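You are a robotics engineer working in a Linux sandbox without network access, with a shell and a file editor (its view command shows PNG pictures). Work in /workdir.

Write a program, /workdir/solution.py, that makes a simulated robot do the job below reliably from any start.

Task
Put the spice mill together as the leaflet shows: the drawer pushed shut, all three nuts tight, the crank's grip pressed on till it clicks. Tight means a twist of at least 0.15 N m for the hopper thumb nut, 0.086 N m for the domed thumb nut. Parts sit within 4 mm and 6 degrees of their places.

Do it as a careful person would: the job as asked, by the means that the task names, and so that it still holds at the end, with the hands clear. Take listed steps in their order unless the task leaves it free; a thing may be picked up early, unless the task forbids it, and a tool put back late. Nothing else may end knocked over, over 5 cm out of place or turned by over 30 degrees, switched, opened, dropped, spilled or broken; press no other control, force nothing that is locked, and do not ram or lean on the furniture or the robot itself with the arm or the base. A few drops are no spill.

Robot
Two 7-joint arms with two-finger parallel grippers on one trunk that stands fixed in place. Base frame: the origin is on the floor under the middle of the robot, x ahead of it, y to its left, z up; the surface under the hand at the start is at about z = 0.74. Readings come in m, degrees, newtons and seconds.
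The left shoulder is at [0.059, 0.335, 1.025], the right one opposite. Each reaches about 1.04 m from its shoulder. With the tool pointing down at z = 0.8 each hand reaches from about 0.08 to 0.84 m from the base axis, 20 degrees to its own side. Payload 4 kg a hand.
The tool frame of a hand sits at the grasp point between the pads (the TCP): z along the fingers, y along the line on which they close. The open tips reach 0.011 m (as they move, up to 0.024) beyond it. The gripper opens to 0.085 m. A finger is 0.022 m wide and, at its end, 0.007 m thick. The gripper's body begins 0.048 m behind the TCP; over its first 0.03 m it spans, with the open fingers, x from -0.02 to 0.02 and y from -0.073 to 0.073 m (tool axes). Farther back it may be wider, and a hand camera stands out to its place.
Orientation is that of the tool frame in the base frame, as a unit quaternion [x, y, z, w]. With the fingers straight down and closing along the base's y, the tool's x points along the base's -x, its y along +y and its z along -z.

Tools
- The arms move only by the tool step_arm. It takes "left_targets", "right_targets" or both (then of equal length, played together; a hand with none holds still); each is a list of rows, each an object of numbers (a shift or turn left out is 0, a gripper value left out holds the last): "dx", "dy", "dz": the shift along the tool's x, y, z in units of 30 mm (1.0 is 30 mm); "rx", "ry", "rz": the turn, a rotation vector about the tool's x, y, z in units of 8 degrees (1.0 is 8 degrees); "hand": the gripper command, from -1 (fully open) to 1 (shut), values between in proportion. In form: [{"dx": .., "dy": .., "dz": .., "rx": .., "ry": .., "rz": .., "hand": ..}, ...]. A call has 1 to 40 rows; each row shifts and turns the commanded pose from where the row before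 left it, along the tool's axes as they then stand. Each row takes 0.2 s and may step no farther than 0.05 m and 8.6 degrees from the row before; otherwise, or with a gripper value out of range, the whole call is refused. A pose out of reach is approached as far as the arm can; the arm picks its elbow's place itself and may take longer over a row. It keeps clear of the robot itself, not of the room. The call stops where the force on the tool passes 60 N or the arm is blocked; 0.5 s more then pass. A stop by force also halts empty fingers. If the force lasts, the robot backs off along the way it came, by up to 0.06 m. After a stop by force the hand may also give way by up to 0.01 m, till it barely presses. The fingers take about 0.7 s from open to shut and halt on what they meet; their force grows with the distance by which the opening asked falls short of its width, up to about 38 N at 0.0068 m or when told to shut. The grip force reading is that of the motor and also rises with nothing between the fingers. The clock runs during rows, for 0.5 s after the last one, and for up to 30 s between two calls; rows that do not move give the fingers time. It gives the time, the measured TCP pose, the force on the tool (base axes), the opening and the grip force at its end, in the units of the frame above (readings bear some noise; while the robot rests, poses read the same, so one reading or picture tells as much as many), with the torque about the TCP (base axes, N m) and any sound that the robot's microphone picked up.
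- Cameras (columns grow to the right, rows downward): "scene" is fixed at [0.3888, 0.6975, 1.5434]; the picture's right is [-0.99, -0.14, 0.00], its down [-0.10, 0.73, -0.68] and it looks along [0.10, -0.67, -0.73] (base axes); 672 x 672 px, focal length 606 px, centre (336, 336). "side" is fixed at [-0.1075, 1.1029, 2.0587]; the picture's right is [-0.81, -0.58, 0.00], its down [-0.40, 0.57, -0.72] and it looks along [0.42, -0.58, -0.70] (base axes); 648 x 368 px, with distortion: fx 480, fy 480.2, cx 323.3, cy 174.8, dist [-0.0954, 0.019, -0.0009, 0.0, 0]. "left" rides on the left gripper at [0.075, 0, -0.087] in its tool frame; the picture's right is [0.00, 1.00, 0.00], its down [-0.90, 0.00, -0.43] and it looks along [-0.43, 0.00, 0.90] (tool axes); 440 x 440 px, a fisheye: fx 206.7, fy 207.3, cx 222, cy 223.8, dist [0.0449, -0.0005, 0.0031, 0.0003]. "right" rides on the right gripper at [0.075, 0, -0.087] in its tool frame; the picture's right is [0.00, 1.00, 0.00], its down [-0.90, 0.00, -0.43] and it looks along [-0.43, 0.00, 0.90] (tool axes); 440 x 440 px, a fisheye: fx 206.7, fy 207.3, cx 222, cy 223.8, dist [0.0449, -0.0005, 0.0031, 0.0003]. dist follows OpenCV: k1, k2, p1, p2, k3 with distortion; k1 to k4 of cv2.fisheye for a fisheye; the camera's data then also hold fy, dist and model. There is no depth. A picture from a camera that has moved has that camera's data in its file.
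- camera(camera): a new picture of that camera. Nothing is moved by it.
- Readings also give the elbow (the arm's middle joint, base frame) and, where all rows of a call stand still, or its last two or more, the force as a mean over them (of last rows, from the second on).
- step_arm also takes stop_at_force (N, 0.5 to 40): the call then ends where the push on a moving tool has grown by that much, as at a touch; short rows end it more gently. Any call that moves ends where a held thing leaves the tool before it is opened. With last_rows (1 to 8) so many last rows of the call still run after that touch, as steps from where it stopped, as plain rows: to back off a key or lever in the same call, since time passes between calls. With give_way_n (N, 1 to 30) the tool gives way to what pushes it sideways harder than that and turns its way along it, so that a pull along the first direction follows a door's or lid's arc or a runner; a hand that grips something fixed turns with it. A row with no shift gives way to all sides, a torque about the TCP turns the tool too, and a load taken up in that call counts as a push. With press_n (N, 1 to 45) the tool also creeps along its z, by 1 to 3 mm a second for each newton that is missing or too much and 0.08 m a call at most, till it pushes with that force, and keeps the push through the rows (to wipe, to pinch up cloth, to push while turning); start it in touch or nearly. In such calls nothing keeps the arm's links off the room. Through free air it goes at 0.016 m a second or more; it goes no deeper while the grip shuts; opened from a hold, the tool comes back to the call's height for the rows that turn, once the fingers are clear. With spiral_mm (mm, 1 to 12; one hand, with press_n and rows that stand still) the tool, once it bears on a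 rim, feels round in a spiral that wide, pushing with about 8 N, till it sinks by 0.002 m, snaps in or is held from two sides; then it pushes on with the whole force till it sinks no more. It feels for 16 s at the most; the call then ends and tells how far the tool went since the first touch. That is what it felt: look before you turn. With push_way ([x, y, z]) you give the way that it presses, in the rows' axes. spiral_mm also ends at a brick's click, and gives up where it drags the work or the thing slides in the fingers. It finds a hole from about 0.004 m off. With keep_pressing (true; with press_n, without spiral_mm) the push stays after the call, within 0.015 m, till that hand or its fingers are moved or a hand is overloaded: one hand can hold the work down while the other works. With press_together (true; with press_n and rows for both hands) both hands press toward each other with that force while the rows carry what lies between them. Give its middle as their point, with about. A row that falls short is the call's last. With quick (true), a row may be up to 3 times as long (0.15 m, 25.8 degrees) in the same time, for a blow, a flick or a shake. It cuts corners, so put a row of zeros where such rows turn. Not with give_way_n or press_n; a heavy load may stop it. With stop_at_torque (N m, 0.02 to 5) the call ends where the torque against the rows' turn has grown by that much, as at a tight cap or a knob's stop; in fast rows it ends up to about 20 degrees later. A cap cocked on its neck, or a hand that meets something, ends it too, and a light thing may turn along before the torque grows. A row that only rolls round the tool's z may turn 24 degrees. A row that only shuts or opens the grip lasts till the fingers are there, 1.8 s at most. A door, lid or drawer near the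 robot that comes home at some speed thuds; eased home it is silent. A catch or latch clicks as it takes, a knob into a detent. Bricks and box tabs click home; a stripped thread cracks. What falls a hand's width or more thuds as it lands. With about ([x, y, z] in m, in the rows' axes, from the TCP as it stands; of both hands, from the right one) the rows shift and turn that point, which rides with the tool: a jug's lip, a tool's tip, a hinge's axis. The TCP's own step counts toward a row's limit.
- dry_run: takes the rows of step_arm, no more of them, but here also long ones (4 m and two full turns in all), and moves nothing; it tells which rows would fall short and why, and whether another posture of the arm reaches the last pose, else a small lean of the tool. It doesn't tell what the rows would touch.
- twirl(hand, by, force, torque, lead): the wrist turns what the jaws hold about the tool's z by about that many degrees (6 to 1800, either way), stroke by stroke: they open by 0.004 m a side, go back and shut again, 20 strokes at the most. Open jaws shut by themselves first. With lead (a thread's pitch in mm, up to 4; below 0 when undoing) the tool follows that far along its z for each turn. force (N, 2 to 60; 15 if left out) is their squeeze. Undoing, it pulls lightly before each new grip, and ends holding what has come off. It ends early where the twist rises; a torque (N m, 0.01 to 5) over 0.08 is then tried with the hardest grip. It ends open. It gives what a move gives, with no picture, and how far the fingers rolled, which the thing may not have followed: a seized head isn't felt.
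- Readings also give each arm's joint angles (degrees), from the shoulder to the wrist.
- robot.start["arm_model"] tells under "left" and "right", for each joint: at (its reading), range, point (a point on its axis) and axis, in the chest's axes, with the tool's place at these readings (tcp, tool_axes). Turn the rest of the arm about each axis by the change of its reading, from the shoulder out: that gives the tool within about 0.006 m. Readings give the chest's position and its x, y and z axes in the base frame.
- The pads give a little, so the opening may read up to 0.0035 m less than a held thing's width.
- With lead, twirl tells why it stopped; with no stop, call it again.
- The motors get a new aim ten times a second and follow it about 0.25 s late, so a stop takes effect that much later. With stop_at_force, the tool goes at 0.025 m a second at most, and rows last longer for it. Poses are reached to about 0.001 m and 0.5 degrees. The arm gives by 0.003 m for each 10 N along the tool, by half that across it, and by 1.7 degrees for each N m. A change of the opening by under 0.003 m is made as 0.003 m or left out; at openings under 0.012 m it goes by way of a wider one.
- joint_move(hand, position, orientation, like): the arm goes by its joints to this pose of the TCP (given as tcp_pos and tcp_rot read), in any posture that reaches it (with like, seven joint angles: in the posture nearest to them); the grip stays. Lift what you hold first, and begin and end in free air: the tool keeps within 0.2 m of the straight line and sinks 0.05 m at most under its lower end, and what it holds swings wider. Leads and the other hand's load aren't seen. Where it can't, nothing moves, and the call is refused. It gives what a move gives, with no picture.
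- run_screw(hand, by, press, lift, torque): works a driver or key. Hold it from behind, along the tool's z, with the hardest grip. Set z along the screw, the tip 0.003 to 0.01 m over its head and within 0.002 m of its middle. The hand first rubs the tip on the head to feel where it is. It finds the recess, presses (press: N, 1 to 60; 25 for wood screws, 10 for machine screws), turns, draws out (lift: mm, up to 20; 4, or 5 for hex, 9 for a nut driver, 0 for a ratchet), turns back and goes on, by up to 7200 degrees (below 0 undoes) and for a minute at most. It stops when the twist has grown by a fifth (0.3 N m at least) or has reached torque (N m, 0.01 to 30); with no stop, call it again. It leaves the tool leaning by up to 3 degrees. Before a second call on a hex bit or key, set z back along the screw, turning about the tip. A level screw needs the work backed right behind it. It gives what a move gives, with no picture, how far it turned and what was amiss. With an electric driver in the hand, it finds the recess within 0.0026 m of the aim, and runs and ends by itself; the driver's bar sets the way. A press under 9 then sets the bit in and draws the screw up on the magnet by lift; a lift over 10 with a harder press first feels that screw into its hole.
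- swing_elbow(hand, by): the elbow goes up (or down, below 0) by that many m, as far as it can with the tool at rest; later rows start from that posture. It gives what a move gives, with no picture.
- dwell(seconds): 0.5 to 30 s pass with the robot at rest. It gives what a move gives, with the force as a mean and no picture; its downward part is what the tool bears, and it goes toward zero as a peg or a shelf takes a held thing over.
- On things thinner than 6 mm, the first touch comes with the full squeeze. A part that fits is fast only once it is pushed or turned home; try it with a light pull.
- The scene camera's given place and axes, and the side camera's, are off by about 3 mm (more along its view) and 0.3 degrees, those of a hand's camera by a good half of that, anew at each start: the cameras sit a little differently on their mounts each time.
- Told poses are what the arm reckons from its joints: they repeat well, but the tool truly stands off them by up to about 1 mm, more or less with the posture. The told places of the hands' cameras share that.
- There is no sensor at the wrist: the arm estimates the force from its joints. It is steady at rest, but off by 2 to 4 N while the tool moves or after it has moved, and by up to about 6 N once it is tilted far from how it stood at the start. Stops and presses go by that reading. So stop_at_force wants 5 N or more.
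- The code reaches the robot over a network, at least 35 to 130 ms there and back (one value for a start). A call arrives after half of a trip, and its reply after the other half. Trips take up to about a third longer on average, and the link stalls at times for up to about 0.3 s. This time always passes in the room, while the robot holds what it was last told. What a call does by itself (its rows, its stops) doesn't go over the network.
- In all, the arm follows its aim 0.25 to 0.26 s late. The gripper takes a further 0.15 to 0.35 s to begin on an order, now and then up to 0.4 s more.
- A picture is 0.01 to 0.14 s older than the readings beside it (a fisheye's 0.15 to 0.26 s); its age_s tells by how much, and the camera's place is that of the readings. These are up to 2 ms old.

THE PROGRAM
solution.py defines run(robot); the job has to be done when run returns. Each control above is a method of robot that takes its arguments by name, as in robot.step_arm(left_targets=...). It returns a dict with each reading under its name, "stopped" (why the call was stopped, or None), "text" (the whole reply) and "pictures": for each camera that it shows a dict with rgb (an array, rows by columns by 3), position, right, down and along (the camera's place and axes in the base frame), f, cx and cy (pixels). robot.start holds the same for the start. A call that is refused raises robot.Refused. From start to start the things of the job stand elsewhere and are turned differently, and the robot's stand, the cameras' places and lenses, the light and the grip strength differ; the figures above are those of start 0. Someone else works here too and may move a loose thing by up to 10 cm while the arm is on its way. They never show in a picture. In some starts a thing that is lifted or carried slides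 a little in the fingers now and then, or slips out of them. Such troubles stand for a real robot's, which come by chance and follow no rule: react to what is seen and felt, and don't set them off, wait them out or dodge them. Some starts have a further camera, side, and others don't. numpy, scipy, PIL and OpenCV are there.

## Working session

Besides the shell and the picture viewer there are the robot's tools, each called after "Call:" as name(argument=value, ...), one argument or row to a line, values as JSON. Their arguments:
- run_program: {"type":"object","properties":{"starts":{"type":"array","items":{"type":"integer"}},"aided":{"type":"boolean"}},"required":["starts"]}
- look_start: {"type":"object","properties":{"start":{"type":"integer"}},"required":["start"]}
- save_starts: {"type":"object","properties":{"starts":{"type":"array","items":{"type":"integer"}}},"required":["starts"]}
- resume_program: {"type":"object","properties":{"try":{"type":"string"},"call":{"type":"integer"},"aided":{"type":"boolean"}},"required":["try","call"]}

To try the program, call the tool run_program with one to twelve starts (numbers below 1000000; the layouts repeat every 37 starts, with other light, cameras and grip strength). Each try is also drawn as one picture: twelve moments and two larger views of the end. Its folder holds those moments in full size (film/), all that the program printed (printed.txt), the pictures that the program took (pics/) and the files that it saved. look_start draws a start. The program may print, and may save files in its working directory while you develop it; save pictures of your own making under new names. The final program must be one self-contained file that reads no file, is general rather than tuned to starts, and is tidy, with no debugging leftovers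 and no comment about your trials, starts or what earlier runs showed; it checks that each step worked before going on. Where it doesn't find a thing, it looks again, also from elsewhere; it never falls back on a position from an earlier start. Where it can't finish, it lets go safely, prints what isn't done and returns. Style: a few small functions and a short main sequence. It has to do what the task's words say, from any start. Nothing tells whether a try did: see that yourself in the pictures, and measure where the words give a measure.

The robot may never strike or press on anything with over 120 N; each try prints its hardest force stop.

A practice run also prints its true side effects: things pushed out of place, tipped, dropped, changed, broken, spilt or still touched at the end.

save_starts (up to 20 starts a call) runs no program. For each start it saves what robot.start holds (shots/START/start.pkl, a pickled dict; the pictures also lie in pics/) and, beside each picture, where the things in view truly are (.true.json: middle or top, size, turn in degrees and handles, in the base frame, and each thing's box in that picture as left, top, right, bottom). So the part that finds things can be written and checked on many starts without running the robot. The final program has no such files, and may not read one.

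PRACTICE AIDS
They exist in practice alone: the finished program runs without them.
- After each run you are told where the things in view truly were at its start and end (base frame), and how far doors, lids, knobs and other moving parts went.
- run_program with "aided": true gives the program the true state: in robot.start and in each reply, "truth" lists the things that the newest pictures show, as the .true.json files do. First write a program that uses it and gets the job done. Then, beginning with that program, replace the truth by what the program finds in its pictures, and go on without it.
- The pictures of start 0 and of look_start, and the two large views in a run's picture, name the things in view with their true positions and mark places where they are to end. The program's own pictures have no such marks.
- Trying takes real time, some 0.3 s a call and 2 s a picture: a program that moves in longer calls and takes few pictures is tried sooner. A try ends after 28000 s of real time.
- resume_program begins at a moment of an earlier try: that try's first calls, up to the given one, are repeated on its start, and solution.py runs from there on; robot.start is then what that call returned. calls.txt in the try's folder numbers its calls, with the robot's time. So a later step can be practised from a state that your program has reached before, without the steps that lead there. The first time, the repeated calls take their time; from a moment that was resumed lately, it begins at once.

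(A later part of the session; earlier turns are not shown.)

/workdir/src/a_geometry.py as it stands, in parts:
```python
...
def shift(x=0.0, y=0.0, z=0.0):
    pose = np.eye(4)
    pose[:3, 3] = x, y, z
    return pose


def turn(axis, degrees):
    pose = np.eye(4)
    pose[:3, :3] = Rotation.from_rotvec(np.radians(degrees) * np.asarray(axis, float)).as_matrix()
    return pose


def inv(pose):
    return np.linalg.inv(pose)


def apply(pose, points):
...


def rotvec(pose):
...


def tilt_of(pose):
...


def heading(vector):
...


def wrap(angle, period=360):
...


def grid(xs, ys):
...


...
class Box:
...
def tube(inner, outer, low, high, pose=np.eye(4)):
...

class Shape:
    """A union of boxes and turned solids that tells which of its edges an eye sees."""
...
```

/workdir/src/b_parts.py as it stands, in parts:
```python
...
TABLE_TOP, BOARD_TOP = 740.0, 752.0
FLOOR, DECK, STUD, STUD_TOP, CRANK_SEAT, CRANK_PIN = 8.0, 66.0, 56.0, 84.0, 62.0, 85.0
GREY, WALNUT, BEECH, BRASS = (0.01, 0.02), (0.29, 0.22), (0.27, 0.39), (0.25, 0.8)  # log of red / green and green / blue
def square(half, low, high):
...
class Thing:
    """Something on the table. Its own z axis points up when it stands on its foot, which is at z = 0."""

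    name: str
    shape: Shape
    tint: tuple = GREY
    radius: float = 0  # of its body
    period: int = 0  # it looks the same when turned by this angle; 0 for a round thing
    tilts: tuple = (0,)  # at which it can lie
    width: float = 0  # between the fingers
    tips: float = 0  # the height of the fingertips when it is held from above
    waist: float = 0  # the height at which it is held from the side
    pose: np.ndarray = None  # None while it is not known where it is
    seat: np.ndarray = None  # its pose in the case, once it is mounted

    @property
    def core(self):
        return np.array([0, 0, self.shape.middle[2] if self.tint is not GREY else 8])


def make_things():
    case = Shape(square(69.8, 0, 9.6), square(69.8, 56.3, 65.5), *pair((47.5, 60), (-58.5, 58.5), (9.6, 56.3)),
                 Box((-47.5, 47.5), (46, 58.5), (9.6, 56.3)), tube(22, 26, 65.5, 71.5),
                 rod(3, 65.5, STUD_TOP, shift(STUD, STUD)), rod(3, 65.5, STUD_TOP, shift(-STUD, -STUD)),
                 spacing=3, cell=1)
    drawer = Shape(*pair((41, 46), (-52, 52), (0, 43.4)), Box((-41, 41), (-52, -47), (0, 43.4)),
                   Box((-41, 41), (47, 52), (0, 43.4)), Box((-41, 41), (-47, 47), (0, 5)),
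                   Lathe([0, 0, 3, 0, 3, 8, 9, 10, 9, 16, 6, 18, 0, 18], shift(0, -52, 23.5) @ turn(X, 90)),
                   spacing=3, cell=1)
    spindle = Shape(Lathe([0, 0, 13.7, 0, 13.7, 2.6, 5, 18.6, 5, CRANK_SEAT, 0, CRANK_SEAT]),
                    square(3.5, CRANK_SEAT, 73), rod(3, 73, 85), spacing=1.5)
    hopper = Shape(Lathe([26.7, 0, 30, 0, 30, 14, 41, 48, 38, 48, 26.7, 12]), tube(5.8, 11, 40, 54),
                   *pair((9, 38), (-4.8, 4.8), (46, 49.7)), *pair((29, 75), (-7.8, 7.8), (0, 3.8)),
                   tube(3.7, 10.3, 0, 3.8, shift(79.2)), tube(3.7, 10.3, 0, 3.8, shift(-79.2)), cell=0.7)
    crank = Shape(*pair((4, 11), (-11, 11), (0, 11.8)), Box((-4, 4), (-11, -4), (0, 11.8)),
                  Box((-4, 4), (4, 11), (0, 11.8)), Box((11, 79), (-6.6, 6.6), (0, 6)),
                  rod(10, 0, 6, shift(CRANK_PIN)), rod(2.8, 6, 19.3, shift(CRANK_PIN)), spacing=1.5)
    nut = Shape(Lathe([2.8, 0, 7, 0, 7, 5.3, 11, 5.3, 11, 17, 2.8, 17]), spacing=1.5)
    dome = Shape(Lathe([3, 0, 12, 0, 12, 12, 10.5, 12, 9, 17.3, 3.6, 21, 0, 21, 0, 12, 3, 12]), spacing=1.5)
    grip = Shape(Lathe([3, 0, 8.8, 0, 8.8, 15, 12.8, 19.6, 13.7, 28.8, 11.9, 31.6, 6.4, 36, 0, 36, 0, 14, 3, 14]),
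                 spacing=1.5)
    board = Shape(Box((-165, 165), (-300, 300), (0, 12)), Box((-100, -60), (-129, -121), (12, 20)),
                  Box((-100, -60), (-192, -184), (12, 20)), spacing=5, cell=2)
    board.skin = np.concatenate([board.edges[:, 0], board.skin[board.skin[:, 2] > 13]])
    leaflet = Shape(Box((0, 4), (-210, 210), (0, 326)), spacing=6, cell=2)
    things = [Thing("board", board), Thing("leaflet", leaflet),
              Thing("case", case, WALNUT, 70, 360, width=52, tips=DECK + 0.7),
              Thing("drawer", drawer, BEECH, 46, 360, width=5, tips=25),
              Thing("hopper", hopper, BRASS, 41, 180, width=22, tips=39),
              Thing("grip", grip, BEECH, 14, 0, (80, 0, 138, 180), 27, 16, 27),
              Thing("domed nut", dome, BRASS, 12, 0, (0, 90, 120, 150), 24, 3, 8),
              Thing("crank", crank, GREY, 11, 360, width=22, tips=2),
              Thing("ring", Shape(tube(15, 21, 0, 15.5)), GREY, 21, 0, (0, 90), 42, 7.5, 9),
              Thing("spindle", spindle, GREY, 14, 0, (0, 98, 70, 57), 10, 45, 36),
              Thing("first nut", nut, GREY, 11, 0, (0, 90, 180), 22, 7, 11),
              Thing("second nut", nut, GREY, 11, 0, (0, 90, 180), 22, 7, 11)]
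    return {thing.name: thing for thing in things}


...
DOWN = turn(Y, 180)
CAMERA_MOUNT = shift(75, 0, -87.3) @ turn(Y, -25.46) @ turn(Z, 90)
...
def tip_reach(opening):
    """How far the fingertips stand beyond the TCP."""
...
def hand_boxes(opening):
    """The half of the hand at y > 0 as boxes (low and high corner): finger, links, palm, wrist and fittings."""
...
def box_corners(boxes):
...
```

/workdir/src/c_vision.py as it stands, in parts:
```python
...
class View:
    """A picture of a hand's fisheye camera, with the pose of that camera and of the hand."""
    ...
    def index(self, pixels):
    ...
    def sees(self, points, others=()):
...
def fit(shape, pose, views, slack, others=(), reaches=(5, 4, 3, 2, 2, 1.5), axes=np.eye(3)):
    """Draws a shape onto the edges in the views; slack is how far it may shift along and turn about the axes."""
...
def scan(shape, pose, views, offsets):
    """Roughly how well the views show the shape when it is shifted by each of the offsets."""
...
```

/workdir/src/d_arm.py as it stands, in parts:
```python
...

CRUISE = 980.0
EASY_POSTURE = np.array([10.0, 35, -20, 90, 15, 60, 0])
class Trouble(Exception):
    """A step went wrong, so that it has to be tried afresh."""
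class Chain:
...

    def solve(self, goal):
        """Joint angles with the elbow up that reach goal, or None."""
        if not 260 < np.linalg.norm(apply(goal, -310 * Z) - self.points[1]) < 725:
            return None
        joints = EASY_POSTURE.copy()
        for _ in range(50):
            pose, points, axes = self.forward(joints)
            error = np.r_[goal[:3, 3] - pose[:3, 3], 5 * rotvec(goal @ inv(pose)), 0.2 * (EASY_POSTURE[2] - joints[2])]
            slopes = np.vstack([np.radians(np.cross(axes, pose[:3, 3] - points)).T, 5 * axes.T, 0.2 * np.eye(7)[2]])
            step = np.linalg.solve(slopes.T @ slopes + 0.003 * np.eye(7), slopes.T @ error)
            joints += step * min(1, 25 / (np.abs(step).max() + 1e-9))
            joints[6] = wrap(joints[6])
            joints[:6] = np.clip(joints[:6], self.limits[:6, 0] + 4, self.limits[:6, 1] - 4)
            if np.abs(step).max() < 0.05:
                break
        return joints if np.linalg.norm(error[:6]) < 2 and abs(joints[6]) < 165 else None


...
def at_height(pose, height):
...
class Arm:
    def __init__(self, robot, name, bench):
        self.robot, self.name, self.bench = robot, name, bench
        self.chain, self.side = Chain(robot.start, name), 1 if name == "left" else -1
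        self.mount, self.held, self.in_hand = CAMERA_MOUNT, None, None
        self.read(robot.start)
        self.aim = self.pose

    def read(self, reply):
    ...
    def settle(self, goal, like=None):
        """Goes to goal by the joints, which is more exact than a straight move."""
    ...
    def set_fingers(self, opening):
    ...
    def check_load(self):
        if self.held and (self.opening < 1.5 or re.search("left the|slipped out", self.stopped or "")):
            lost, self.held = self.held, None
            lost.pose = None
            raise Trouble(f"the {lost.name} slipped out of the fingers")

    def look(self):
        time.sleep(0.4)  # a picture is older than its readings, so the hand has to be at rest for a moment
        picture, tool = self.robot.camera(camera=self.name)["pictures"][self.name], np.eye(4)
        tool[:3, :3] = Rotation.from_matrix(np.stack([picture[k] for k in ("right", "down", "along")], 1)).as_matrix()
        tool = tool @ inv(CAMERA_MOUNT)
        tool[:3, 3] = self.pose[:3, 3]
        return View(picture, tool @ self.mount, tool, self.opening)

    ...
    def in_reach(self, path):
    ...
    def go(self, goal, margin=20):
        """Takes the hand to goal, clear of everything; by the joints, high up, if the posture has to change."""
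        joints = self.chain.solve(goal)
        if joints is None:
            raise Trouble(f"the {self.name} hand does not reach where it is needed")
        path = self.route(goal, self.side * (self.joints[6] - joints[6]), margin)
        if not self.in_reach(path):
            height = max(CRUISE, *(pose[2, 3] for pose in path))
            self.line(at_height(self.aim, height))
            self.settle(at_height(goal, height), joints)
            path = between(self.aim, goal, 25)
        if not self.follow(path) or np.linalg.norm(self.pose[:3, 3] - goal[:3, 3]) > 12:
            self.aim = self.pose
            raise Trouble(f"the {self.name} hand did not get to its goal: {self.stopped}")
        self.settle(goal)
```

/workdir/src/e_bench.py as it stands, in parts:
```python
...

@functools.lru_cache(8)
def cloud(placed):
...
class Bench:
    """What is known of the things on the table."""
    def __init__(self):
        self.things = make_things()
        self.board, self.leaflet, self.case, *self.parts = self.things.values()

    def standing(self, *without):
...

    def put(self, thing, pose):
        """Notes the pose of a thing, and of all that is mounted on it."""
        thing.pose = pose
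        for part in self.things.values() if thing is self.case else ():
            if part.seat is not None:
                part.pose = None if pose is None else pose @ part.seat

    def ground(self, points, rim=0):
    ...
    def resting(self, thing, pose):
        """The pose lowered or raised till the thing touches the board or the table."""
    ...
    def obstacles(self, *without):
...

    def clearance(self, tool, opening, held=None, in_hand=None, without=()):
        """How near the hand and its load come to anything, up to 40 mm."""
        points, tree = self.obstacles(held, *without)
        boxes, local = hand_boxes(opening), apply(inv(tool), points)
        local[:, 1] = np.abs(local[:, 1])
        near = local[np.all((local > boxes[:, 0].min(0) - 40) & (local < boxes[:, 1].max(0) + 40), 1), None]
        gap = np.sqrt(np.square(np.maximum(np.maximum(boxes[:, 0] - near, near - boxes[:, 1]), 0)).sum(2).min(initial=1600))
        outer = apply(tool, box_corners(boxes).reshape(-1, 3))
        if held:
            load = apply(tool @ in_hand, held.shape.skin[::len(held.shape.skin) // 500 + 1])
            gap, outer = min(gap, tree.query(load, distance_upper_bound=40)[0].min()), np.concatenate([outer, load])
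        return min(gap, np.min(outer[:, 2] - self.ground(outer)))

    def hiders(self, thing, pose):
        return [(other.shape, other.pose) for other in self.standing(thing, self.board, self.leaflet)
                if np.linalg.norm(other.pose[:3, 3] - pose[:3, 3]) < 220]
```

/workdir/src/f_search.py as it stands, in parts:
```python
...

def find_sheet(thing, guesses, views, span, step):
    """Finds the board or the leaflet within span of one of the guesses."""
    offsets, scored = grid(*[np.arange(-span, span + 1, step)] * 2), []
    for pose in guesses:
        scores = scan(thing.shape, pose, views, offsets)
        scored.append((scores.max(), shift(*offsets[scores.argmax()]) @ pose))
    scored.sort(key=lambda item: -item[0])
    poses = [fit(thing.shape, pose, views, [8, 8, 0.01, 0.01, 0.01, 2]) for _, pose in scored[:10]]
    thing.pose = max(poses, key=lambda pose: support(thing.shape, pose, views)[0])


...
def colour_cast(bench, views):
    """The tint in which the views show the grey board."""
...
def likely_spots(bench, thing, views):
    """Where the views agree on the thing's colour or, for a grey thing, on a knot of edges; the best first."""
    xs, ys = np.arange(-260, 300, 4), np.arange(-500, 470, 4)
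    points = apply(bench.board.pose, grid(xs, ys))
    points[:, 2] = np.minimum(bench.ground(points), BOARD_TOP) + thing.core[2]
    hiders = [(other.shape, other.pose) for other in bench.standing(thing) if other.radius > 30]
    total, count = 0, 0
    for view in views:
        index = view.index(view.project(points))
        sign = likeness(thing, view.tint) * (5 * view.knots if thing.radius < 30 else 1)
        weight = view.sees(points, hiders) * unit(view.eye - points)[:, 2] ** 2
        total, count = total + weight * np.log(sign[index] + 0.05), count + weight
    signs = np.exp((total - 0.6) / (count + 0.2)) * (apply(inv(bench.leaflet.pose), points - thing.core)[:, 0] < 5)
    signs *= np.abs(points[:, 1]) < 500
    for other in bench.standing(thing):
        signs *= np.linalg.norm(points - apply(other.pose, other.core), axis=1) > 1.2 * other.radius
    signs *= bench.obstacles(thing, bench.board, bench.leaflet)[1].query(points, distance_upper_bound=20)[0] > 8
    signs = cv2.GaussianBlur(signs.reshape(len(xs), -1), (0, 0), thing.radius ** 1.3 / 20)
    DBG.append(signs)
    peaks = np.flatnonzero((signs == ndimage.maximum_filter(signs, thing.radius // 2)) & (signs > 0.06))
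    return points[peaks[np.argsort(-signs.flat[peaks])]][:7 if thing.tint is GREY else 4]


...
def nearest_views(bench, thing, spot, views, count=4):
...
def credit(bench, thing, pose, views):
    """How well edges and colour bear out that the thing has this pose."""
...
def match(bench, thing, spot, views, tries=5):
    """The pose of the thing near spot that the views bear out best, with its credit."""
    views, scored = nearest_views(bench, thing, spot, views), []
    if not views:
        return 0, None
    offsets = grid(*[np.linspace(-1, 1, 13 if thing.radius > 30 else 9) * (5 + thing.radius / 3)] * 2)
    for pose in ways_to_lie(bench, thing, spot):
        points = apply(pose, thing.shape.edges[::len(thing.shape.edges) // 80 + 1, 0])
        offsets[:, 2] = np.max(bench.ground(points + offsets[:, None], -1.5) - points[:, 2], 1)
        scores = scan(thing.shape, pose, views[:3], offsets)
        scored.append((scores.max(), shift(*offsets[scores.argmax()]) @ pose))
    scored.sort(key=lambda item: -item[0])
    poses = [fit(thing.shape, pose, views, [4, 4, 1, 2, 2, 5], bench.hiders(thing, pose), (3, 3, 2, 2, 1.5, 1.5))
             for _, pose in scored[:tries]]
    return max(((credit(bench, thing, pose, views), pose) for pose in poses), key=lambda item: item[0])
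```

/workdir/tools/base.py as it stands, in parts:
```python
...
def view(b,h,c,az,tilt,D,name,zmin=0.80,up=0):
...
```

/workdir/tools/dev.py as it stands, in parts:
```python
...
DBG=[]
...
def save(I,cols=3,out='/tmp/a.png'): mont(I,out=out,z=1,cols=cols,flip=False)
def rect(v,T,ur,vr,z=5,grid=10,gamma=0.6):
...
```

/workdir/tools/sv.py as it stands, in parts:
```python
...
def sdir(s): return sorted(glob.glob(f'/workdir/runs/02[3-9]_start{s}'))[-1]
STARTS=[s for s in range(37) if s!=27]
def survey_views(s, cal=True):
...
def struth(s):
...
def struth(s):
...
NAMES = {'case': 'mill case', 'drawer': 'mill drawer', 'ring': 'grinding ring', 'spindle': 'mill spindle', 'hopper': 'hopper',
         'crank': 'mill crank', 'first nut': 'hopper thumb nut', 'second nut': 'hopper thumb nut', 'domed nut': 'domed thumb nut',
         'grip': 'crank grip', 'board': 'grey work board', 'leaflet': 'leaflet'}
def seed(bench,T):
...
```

View /tmp/a.png

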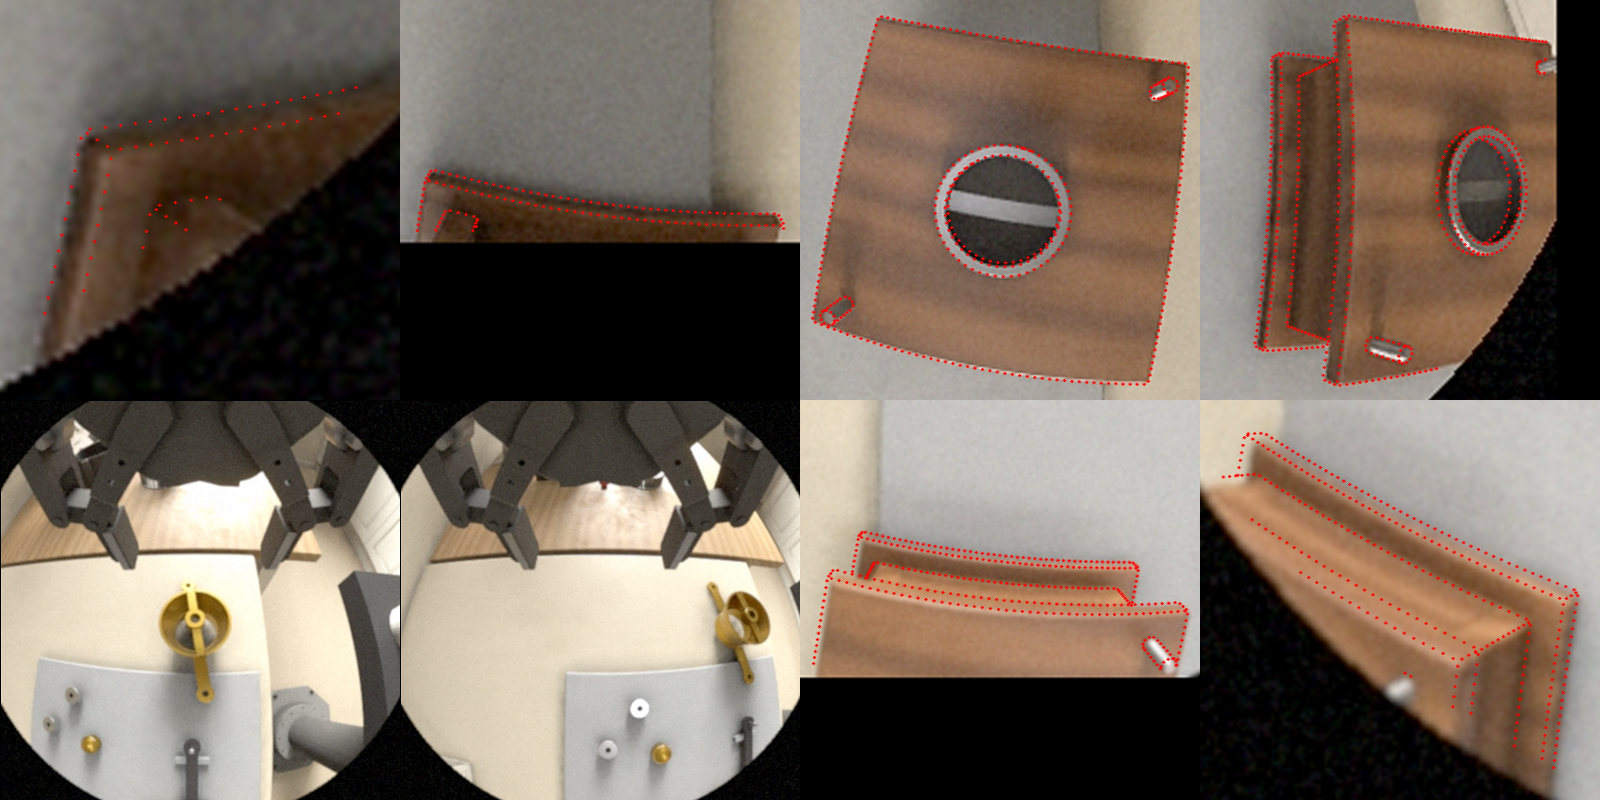

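```bash
cd /workdir; cat > /tmp/t7.py <<'EOF'
import sys; sys.path.insert(0,'/workdir/tools')
from sv import *
B=Bench(); I={0:[],180:[]}; bar=None
for s in list(range(37,49))+STARTS[12:]:
    V=survey_views(s); seed(B,struth(s)); c=B.case; c.pose=at_height(c.pose,752); H=B.hiders(c,c.pose)
    p=fit(c.shape,c.pose,V,[3,3,.01,.01,.01,2],H)
    for k in (0,180):
        F=p@turn(Z,k)@shift(0,-58.5,0)@turn(X,90)
        for v in V[4:]:
            e=apply(inv(F),v.eye)
            if e[2]>0.65*e[1] and abs(e[0])<0.8*e[2] and e[2]<330 and v.sees(apply(F,[(-60,10,0),(60,10,0),(-60,45,0),(60,45,0)]),H).all() and len(I[k])<9: I[k].append(rect(v,F,(-75,75),(-15,70),z=2.4,grid=1000,gamma=0.8)); break
    if s==42: bar=rect(V[6],p@shift(z=66),(-37.5,37.5),(-21.25,21.25),z=4.8)
I=I[0]+I[180]+[bar]; I=[cv2.resize(i,(360,204)) for i in I]; save(I,cols=5)
EOF
python3 /tmp/t7.py
```

```text
(no output)
```

View /tmp/a.png

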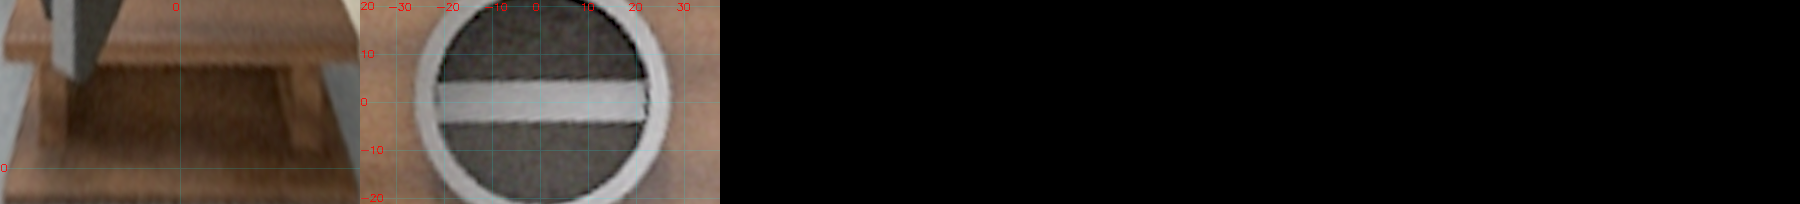

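```bash
cd /workdir; python3 - <<'EOF'
p='src/b_parts.py'; s=open(p).read()
s=s.replace("tube(22, 26, 65.5, 71.5),\n","tube(22, 26, 65.5, 71.5),\n                 Box((-22, 22), (-4.3, 4.3), (64, 66.2)),\n")
s=s.replace("    waist: float = 0  # the height at which it is held from the side\n","    band: tuple = ()  # the heights between which the fingers can hold it\n    handles: tuple = (np.eye(4),)  # where it is held across the y axis; the first two suit its mounting\n")
a=s.index('    things = [Thing('); b=s.index('    return {thing.name')
s=s[:a]+'''    walls = shift(24, -49.5), shift(-24, -49.5), shift(0, 49.5), shift(43.5) @ turn(Z, 90), shift(-43.5) @ turn(Z, 90)
    things = [Thing("board", board), Thing("leaflet", leaflet),
              Thing("case", case, WALNUT, 70, 360, (0,), 52, DECK + 0.7, (66, 72)),
              Thing("drawer", drawer, BEECH, 46, 360, (0,), 5, 25, (22, 44), walls),
              Thing("hopper", hopper, BRASS, 41, 180, (0,), 22, 39, (40, 54)),
              Thing("grip", grip, BEECH, 14, 0, (0, 80, 138, 180), 27, 16, (20, 31)),
              Thing("domed nut", dome, BRASS, 12, 0, (0, 90, 120, 150), 24, 3, (0, 12)),
              Thing("crank", crank, GREY, 11, 360, (0,), 22, 2, (0, 12)),
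              Thing("ring", Shape(tube(15, 21, 0, 15.5)), GREY, 21, 0, (0, 90), 42, 7.5, (0, 16)),
              Thing("spindle", spindle, GREY, 14, 0, (0, 98, 70, 57), 10, 45, (24, 44)),
              Thing("first nut", nut, GREY, 11, 0, (0, 90, 180), 22, 9, (5, 17)),
              Thing("second nut", nut, GREY, 11, 0, (0, 90, 180), 22, 9, (5, 17))]
'''+s[b:]
s=s.replace('''if self.tint is not GREY else 8])
''','''if self.tint is not GREY else 8])

    def alike(self, pose):
        """The poses that look the same as this one."""
        return [pose @ turn(Z, angle) for angle in range(0, 360, self.period or 15)]

    def hold(self, height, lean=0, bite=0):
        """The two poses of a hand that leans over the thing, with its tips bite beyond the point at height."""
        return [shift(z=height) @ turn(Y, -lean) @ turn(Z, spin) @ DOWN @ shift(z=bite - tip_reach(self.width))
                for spin in (0, 180)]

    def top_holds(self):
        return [handle @ hold for handle in self.handles[:2] for hold in self.hold(self.tips)[:2 if self.period % 180 == 0 < self.period else 1]]

    def all_holds(self):
        """The holds that leave the fingers free of the rest of the thing, each with the length that they grip."""
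        line = np.outer(np.arange(*self.band) + 0.5, Z)
        leans = range(-45, 46, 15) if self.period else range(0, 181, 10)
        ways = [(self.tips, 0, 0), *itertools.product(np.linspace(*self.band, 5)[1:4], leans, (2, 6))]
        for handle, way in itertools.product(self.handles, ways):
            for hold in self.hold(*way):
                x, _, z = apply(inv(hold), line).T
                depth = tip_reach(self.width) - z
                length = np.sum((depth > 0.5) & (np.abs(x) < np.minimum(10, 5 + depth)))
                if (length >= 5 or way == ways[0]) and hand_gap(handle @ hold, self.width + 3, self.shape.skin) > 0:
                    yield handle @ hold, 12 if way == ways[0] else min(length, 12)
''')
s+='''

def hand_gap(tool, opening, points):
    """How near the hand comes to any of the points, up to 40 mm."""
    boxes, local = hand_boxes(opening), apply(inv(tool), points)
    local[:, 1] = np.abs(local[:, 1])
    near = local[np.all((local > boxes[:, 0].min(0) - 40) & (local < boxes[:, 1].max(0) + 40), 1), None]
    return np.sqrt(np.square(np.maximum(np.maximum(boxes[:, 0] - near, near - boxes[:, 1]), 0)).sum(2).min(initial=1600))
'''
open(p,'w').write(s)

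p='src/e_bench.py'; s=open(p).read()
a=s.index('    def clearance('); b=s.index('    def hiders')
s=s[:a]+'''    def headroom(self, tool, opening):
        corners = apply(tool, box_corners(hand_boxes(opening)).reshape(-1, 3))
        return np.min(corners[:, 2] - self.ground(corners, 1))

    def room(self, thing, pose):
        """How near the thing would come to anything else at this pose, up to 40 mm."""
        skin = apply(pose, thing.shape.skin[::len(thing.shape.skin) // 700 + 1])
        return min(40, self.obstacles(thing, *self.riders(thing))[1].query(skin, distance_upper_bound=40)[0].min())

    def clearance(self, tool, opening, held=None, in_hand=None):
        """How near the hand and its load come to anything, up to 40 mm."""
        gap = min(hand_gap(tool, opening, self.obstacles(held, *self.riders(held))[0]), self.headroom(tool, opening))
        if held:
            pose = tool @ in_hand
            return min(gap, self.room(held, pose), pose[2, 3] - self.resting(held, pose)[2, 3])
        return gap

'''+s[b:]
s=s.replace('''        for part in self.things.values() if thing is self.case else ():
            if part.seat is not None:
                part.pose = None if pose is None else pose @ part.seat
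''','''        for part in self.riders(thing):
            part.pose = None if pose is None else pose @ part.seat
''')
s=s.replace('''    def put(self''','''    def riders(self, thing):
        return [part for part in self.parts if thing is self.case and part.seat is not None]

    def put(self''')
s=s.replace('''        self.board, self.leaflet, self.case, *self.parts = self.things.values()''','''        self.board, self.leaflet, self.case, *self.parts = self.things.values()
        self.site = None  # the pose for the case while room has to be kept for it and for the drawer''')
s=s.replace("@functools.lru_cache(8)","@functools.lru_cache(16)")
open(p,'w').write(s)

p='src/f_search.py'; s=open(p).read()
s=s.replace("    DBG.append(signs)\n","")
a=s.index('    poses = [fit(thing.shape, pose, views, [4, 4, 1')
s=s[:a]+'''    starts = [pose for _, pose in scored[:tries]]
    return best_fit(bench, thing, starts + [starts[0] @ turn(X, 1.5)], views, (3, 3, 2, 2, 1.5, 1.5))


def best_fit(bench, thing, starts, views, reaches):
    """The best of the fits from these starts, with its credit. What stands level on its foot or head stays level."""
    fits = []
    for pose in starts:
        level = abs(wrap(tilt_of(pose), 180)) < 1
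        slack = [4, 4, 0.01, 0.01, 0.01, 4 if thing.period else 0.01] if level else [4, 4, 0.7, 2, 2, 5]
        pose = fit(thing.shape, pose, views, slack, bench.hiders(thing, pose), reaches)
        fits.append((credit(bench, thing, pose, views) + 0.04 * level, pose))
    return max(fits, key=lambda item: item[0])


def confirm(bench, thing, views):
    """Refines the pose of a thing that should be about where it was; tells whether it is there."""
    offsets = grid(*[np.arange(-24, 25, 2)] * 2)
    shifted = shift(*offsets[scan(thing.shape, thing.pose, views, offsets).argmax()]) @ thing.pose
    score, pose = best_fit(bench, thing, [thing.pose, shifted], views, (5, 4, 3, 2, 2, 1.5))
    bench.put(thing, pose if score > ENOUGH_CREDIT else None)
    return thing.pose is not None


def search(bench, thing, views):
    """Looks for a thing all over the table."""
    found = [match(bench, thing, spot, views) for spot in likely_spots(bench, thing, views)]
    score, pose = max(found, key=lambda item: item[0], default=(0, None))
    if thing is bench.case and pose is not None:
        score, pose = best_fit(bench, thing, [pose, pose @ turn(Z, 90)], nearest_views(bench, thing, pose[:3, 3], views), (3, 2, 1.5))
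    bench.put(thing, pose if score > ENOUGH_CREDIT else None)
'''
s=s.replace("def find_sheet(","ENOUGH_CREDIT = 0.46\n\n\ndef find_sheet(")
open(p,'w').write(s)

p='src/d_arm.py'; s=open(p).read()
s=s.replace('''    def solve(self, goal):
        """Joint angles with the elbow up that reach goal, or None."""
        if not 260 < np.linalg.norm(apply(goal, -310 * Z) - self.points[1]) < 725:
            return None''','''    def stretch(self, wrist):
        return np.linalg.norm(wrist - self.points[1], axis=-1)

    def spans(self, goal):
        return 280 < self.stretch(apply(goal, -WRIST * Z)) < 725

    def solve(self, goal):
        """Joint angles with the elbow up and the wrist bent down that reach goal, or None."""
        if not self.spans(goal):
            return None''')
s=s.replace("and abs(joints[6]) < 165 else None","and joints[5] > 15 and abs(joints[6]) < 160 else None")
s=s.replace("CRUISE = 980.0","CRUISE, WRIST = 1000.0, 310.0")
s=s.replace("        self.mount, self.held, self.in_hand = CAMERA_MOUNT, None, None\n","        self.mount, self.cast, self.held, self.in_hand = CAMERA_MOUNT, 0, None, None\n        self.home = shift(330, 420 * self.side, 1040) @ turn(Z, 120 * self.side) @ DOWN\n")
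s=s.replace('''        if self.held and (self.opening < 1.5 or re.search("left the|slipped out", self.stopped or "")):
            lost, self.held = self.held, None
            lost.pose = None
            raise Trouble(f"the {lost.name} slipped out of the fingers")
''','''        if self.held and (self.opening < max(1.5, self.held.width - 8) or re.search("left the|slipped out", self.stopped or "")):
            lost, self.held = self.held, None
            self.bench.put(lost, None)
            raise Trouble(f"the {lost.name} slipped out of the fingers")
        if self.held:
            self.bench.put(self.held, self.pose @ self.in_hand)

    def release(self):
        thing, self.held = self.held, None
        self.set_fingers(thing.width + 10)

    def withdraw(self, distance=40):
        self.line(self.aim @ shift(z=-distance), 10)

    def park(self):
        """Takes the hand out of the way, and the arm back to an easy posture."""
        if np.linalg.norm(self.aim[:3, 3] - self.home[:3, 3]) > 5:
            self.go(self.home, 30)
            self.settle(self.home, self.chain.solve(self.home))
''')
s=s.replace('''        return View(picture, tool @ self.mount, tool, self.opening)''','''        view = View(picture, tool @ self.mount, tool, self.opening)
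        view.tint -= self.cast
        return view''')
s=s.replace('''        if not self.in_reach(path):
''','''        if self.joints[5] < 0 or abs(self.joints[2] - joints[2]) > 45 or not self.in_reach(path):
''')
open(p,'w').write(s)
EOF
cat > src/g_plan.py <<'EOF'


# ---------------------------------------------------------------- planning

SPARE_OPENING = 14


def effort(arm, thing, tool, without=()):
    """How awkward it is for the arm to take or leave the thing with its hand at tool; inf where it cannot."""
    bench = arm.bench
    if not arm.chain.spans(tool) or not arm.chain.spans(shift(z=50) @ tool) or bench.headroom(tool, thing.width) < 0.7:
        return np.inf
    points = bench.obstacles(thing, bench.board, *bench.riders(thing), *without)[0]
    gap = min(hand_gap(shift(z=height) @ tool, thing.width + SPARE_OPENING, points) for height in (0, 25, 50))
    joints = arm.chain.solve(tool) if gap > 2.5 else None
    if joints is None or arm.chain.solve(shift(z=50) @ tool) is None:
        return np.inf
    return (joints[6] / 100) ** 2 + (joints[4] / 80) ** 2 + 12 / min(gap, 15) + max(0, 30 - joints[3]) / 15


def easiest(arm, thing, poses, hold, without=()):
    return min(((effort(arm, thing, pose @ hold, without), pose) for pose in poses), key=lambda item: item[0])


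def plan_mounting(arms, thing, goals):
    """The arm, hold, pose (one that looks the same) and goal for taking an upright thing straight to a goal."""
    bench, plans = arms[0].bench, []
    for arm, hold in itertools.product(arms, thing.top_holds()):
        first, pose = easiest(arm, thing, thing.alike(thing.pose), hold)
        second, goal = easiest(arm, thing, goals, hold, [bench.case, *bench.riders(bench.case)])
        blind = thing.name == "drawer" and hold[1, 0] > 0
        plans.append((first + 2 * second + 4 * blind, arm, hold, pose, goal))
    cost, *plan = min(plans, key=lambda item: item[0])
    return plan if cost < np.inf else None


def in_the_way(site, points, margin=0):
    """Which points lie where the case stands, and which where the drawer is brought up to it."""
    x, y, _ = apply(inv(site), points).T
    return np.maximum(abs(x), abs(y)) < 76 + margin, (abs(x) < 60 + margin) & (y < -60) & (y > -215 - margin)


def free_spots(arms, thing):
    """Places on the board to set a thing down; first those that are roomy, near and in reach of both arms."""
    bench = arms[0].bench
    spots = apply(bench.board.pose, grid(range(-140, 141, 14), range(-275, 276, 14)) + 12 * Z)
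    free = bench.obstacles(thing, bench.board)[1].query(spots + 10 * Z)[0] - thing.radius
    edge = cloud(((bench.board.shape, tuple(bench.board.pose.ravel())),))[1].query(spots)[0] - thing.radius
    stretch = np.max([arm.chain.stretch(spots + (WRIST + 60) * Z) for arm in arms], 0)
    cost = (np.maximum(0, stretch - 660) / 25 + np.maximum(0, 60 - free) / 10 + np.maximum(0, 30 - edge) / 10
            + np.linalg.norm(spots - thing.pose[:3, 3], axis=1) / 300)
    usable = (free > 15) & (edge > 10)
    if bench.site is not None:
        usable &= ~np.any(in_the_way(bench.site, spots, thing.radius + 10), 0)
    return spots[usable][np.argsort(cost[usable])]


def resting_place(arm, thing, hold, tilt, spots):
    """A pose at this tilt, on the first of the spots that suits, in which the arm can leave the thing; or None."""
    bench = arm.bench
    for spot in spots:
        poses = [bench.resting(thing, shift(*spot) @ turn(Z, yaw) @ turn(Y, tilt) @ shift(*-thing.shape.middle))
                 for yaw in range(0, 360, 20)]
        poses = [pose for pose in poses if arm.chain.spans(pose @ hold) and bench.room(thing, pose) > 10
                 and (bench.site is None or not np.any(in_the_way(bench.site, apply(pose, thing.shape.skin))))]
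        cost, pose = easiest(arm, thing, poses, hold) if poses else (np.inf, None)
        if cost < np.inf:
            return pose
    return None


def plan_move(arms, thing):
    """The arm, hold, pose and goal for taking a thing to a free spot: upright if that can be done, else on its side."""
    bench, spots, holds = arms[0].bench, free_spots(arms, thing), list(thing.all_holds())
    for tilt in thing.tilts[:2]:
        rest, options = bench.resting(thing, bench.board.pose @ turn(Y, tilt)), []
        for hold, length in holds:
            leaning = 180 - tilt_of(rest @ hold)
            if leaning < 62 and bench.headroom(rest @ hold, thing.width) > 0.7:
                for pose in thing.alike(thing.pose):
                    tool = pose @ hold
                    if tilt_of(tool) > 118 and abs(tool[2, 1]) < (0.15 if tilt_of(thing.pose) > 40 else 0.5):
                        options.append(((leaning / 30) ** 2 + ((180 - tilt_of(tool)) / 30) ** 2 + 30 / length, hold, pose))
        plans = []
        for (cost, hold, pose), arm in itertools.product(sorted(options, key=lambda item: item[0]), arms):
            cost += effort(arm, thing, pose @ hold)
            if cost < np.inf:
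                plans.append((cost, arm, hold, pose))
            if len(plans) == 60:
                break
        for some, count in ((spots[:12:4], 20), (spots[12::8], 8)):
            for _, arm, hold, pose in sorted(plans, key=lambda item: item[0])[:count]:
                goal = resting_place(arm, thing, hold, tilt, some)
                if goal is not None:
                    return arm, hold, pose, goal
    raise Trouble(f"there is no way to take hold of the {thing.name}")


def plan_site(arms):
    """Where the case is to stand so that the hands reach it and the drawer can go in; and the parts in the way."""
    bench = arms[0].bench
    case, drawer, options = bench.case, bench.things["drawer"], []
    skins = {thing: apply(thing.pose, thing.shape.skin[::5]) for thing in bench.standing(case)}
    skins[bench.board] = skins[bench.board][skins[bench.board][:, 2] > BOARD_TOP + 1]
    marks = np.array([[0, 0, 190], [STUD, STUD, 130], [-STUD, -STUD, 130], [0, -185, 100]]) + WRIST * Z
    for site in [case.pose] + [bench.board.pose @ shift(x, y, 12) @ turn(Z, yaw) for x, y, _ in
                               grid(range(-90, 91, 15), range(-210, 211, 15)) for yaw in range(0, 360, 15)]:
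        stretch = np.array([arm.chain.stretch(apply(site, marks)) for arm in arms])
        reached, moved = (stretch > 330) & (stretch < 715), site is not case.pose
        if not reached.any(0).all() or np.any(np.abs(apply(inv(bench.board.pose), site[:3, 3])[:2]) > (115, 250)):
            continue
        blockers = []
        for thing, skin in skins.items():
            under, before = in_the_way(site, skin, 40 * (thing is bench.leaflet))
            if (under.any() and (moved or thing is bench.leaflet)) or (before.any() and thing is not drawer):
                blockers.append(thing)
        if bench.board not in blockers and bench.leaflet not in blockers:
            cost = sum(1 + thing.radius / 40 for thing in blockers) + (~reached).sum(0) @ [2.5, 0.2, 0.2, 0.3]
            cost += moved * (1.5 + np.linalg.norm(site[:3, 3] - case.pose[:3, 3]) / 200 + abs(rotvec(site @ inv(case.pose))[2]) / 300)
            options.append((cost + max(0, stretch[:, 0].max() - 660) / 100, site, blockers))
    for _, site, blockers in sorted(options, key=lambda item: item[0]):
        if site is case.pose or plan_mounting(arms, case, [site]):
            return site, blockers
    raise Trouble("there is no room for the case")
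EOF
python3 - <<'EOF'
p='/workdir/src/b_parts.py'; s=open(p).read()
s=s.replace("self.hold(self.tips)[:2 if self.period % 180 == 0 < self.period else 1]]","self.hold(self.tips)[:2 if self.period == 360 else 1]]")
open(p,'w').write(s)
EOF
cat > tools/detect.py <<'EOF'
# runs the search on the saved surveys, fills gaps from the truth, and saves the poses for offline planning
import sys; sys.path.insert(0,'/workdir/tools')
from sv import *
B=Bench(); os.makedirs('/workdir/layouts',exist_ok=True)
for s in eval(sys.argv[1]):
    V=survey_views(s); TR=struth(s); seed(B,TR); true={k:t.pose for k,t in B.things.items()}
    for t in [B.case]+B.parts: t.pose=None
    for h in ('left','right'):
        W=[v for v in V if v.d['hand']==h]; c=colour_cast(B,W)
        for v in W: v.tint-=c
    for t in [B.case]+B.parts:
        search(B,t,V[2:]); bad=t.pose is None
        if not bad:
            c=apply(t.pose,t.shape.middle); x=min([x for x in TR if x['name']==NAMES[t.name]],key=lambda x:np.linalg.norm(np.array(x['centre'])*1000-c)); e=c-np.array(x['centre'])*1000
            bad=np.linalg.norm(e)>5 or abs(tilt_of(t.pose)-x['tilt'])>6 or t.period and abs(wrap(heading(t.pose[:3,0])-x['yaw'],180 if t is B.case else t.period))>4
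            if t is B.case and abs(wrap(heading(t.pose[:3,0])-x['yaw']))>90: t.pose=t.pose@turn(Z,180)
            if bad: print(s,t.name,e.round(1),round(tilt_of(t.pose)),x['tilt'],flush=True)
        if t.pose is None or bad and np.linalg.norm(e)>15:
            sc,p=match(B,t,apply(true[t.name],t.shape.middle),V); print(s,t.name,'missed',t.truth['centre'],t.truth['tilt'],'at truth %.2f'%sc,flush=True); t.pose=p if sc>0.45 else B.resting(t,true[t.name])
    pickle.dump(dict(poses={k:t.pose for k,t in B.things.items()},info=pickle.load(open(sdir(s)+'/start_info.pkl','rb'))),open(f'/workdir/layouts/{s%37}.pkl','wb'))
EOF
export OMP_NUM_THREADS=1; (python3 tools/detect.py "list(range(37,49))+STARTS[12:18]" > /tmp/o0 2>&1 & python3 tools/detect.py "STARTS[18:]" > /tmp/o1 2>&1; wait) > /dev/null 2>&1 & sleep 570; cat /tmp/o0 /tmp/o1; ls layouts | wc -l
```

```text
40 grip [ 0.1  1.  -1.8] 82 90
21 second nut missed [0.546, -0.124, 0.748] 0 at truth 0.70
24 crank [-0.8 -1.3 -6.2] 0 0
24 ring [-299.5  302.8    6.7] 90 18
24 ring missed [0.625, 0.192, 0.754] 18 at truth 0.63
24 spindle missed [0.671, 0.007, 0.767] 70 at truth 0.32
24 first nut [ 36.9 391.1  -9.3] 90 0
24 first nut missed [0.288, 0.107, 0.76] 0 at truth 0.71
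24 second nut [ 36.9 391.1  -9.3] 90 0
24 second nut missed [0.401, -0.061, 0.76] 0 at truth 0.56
15
```

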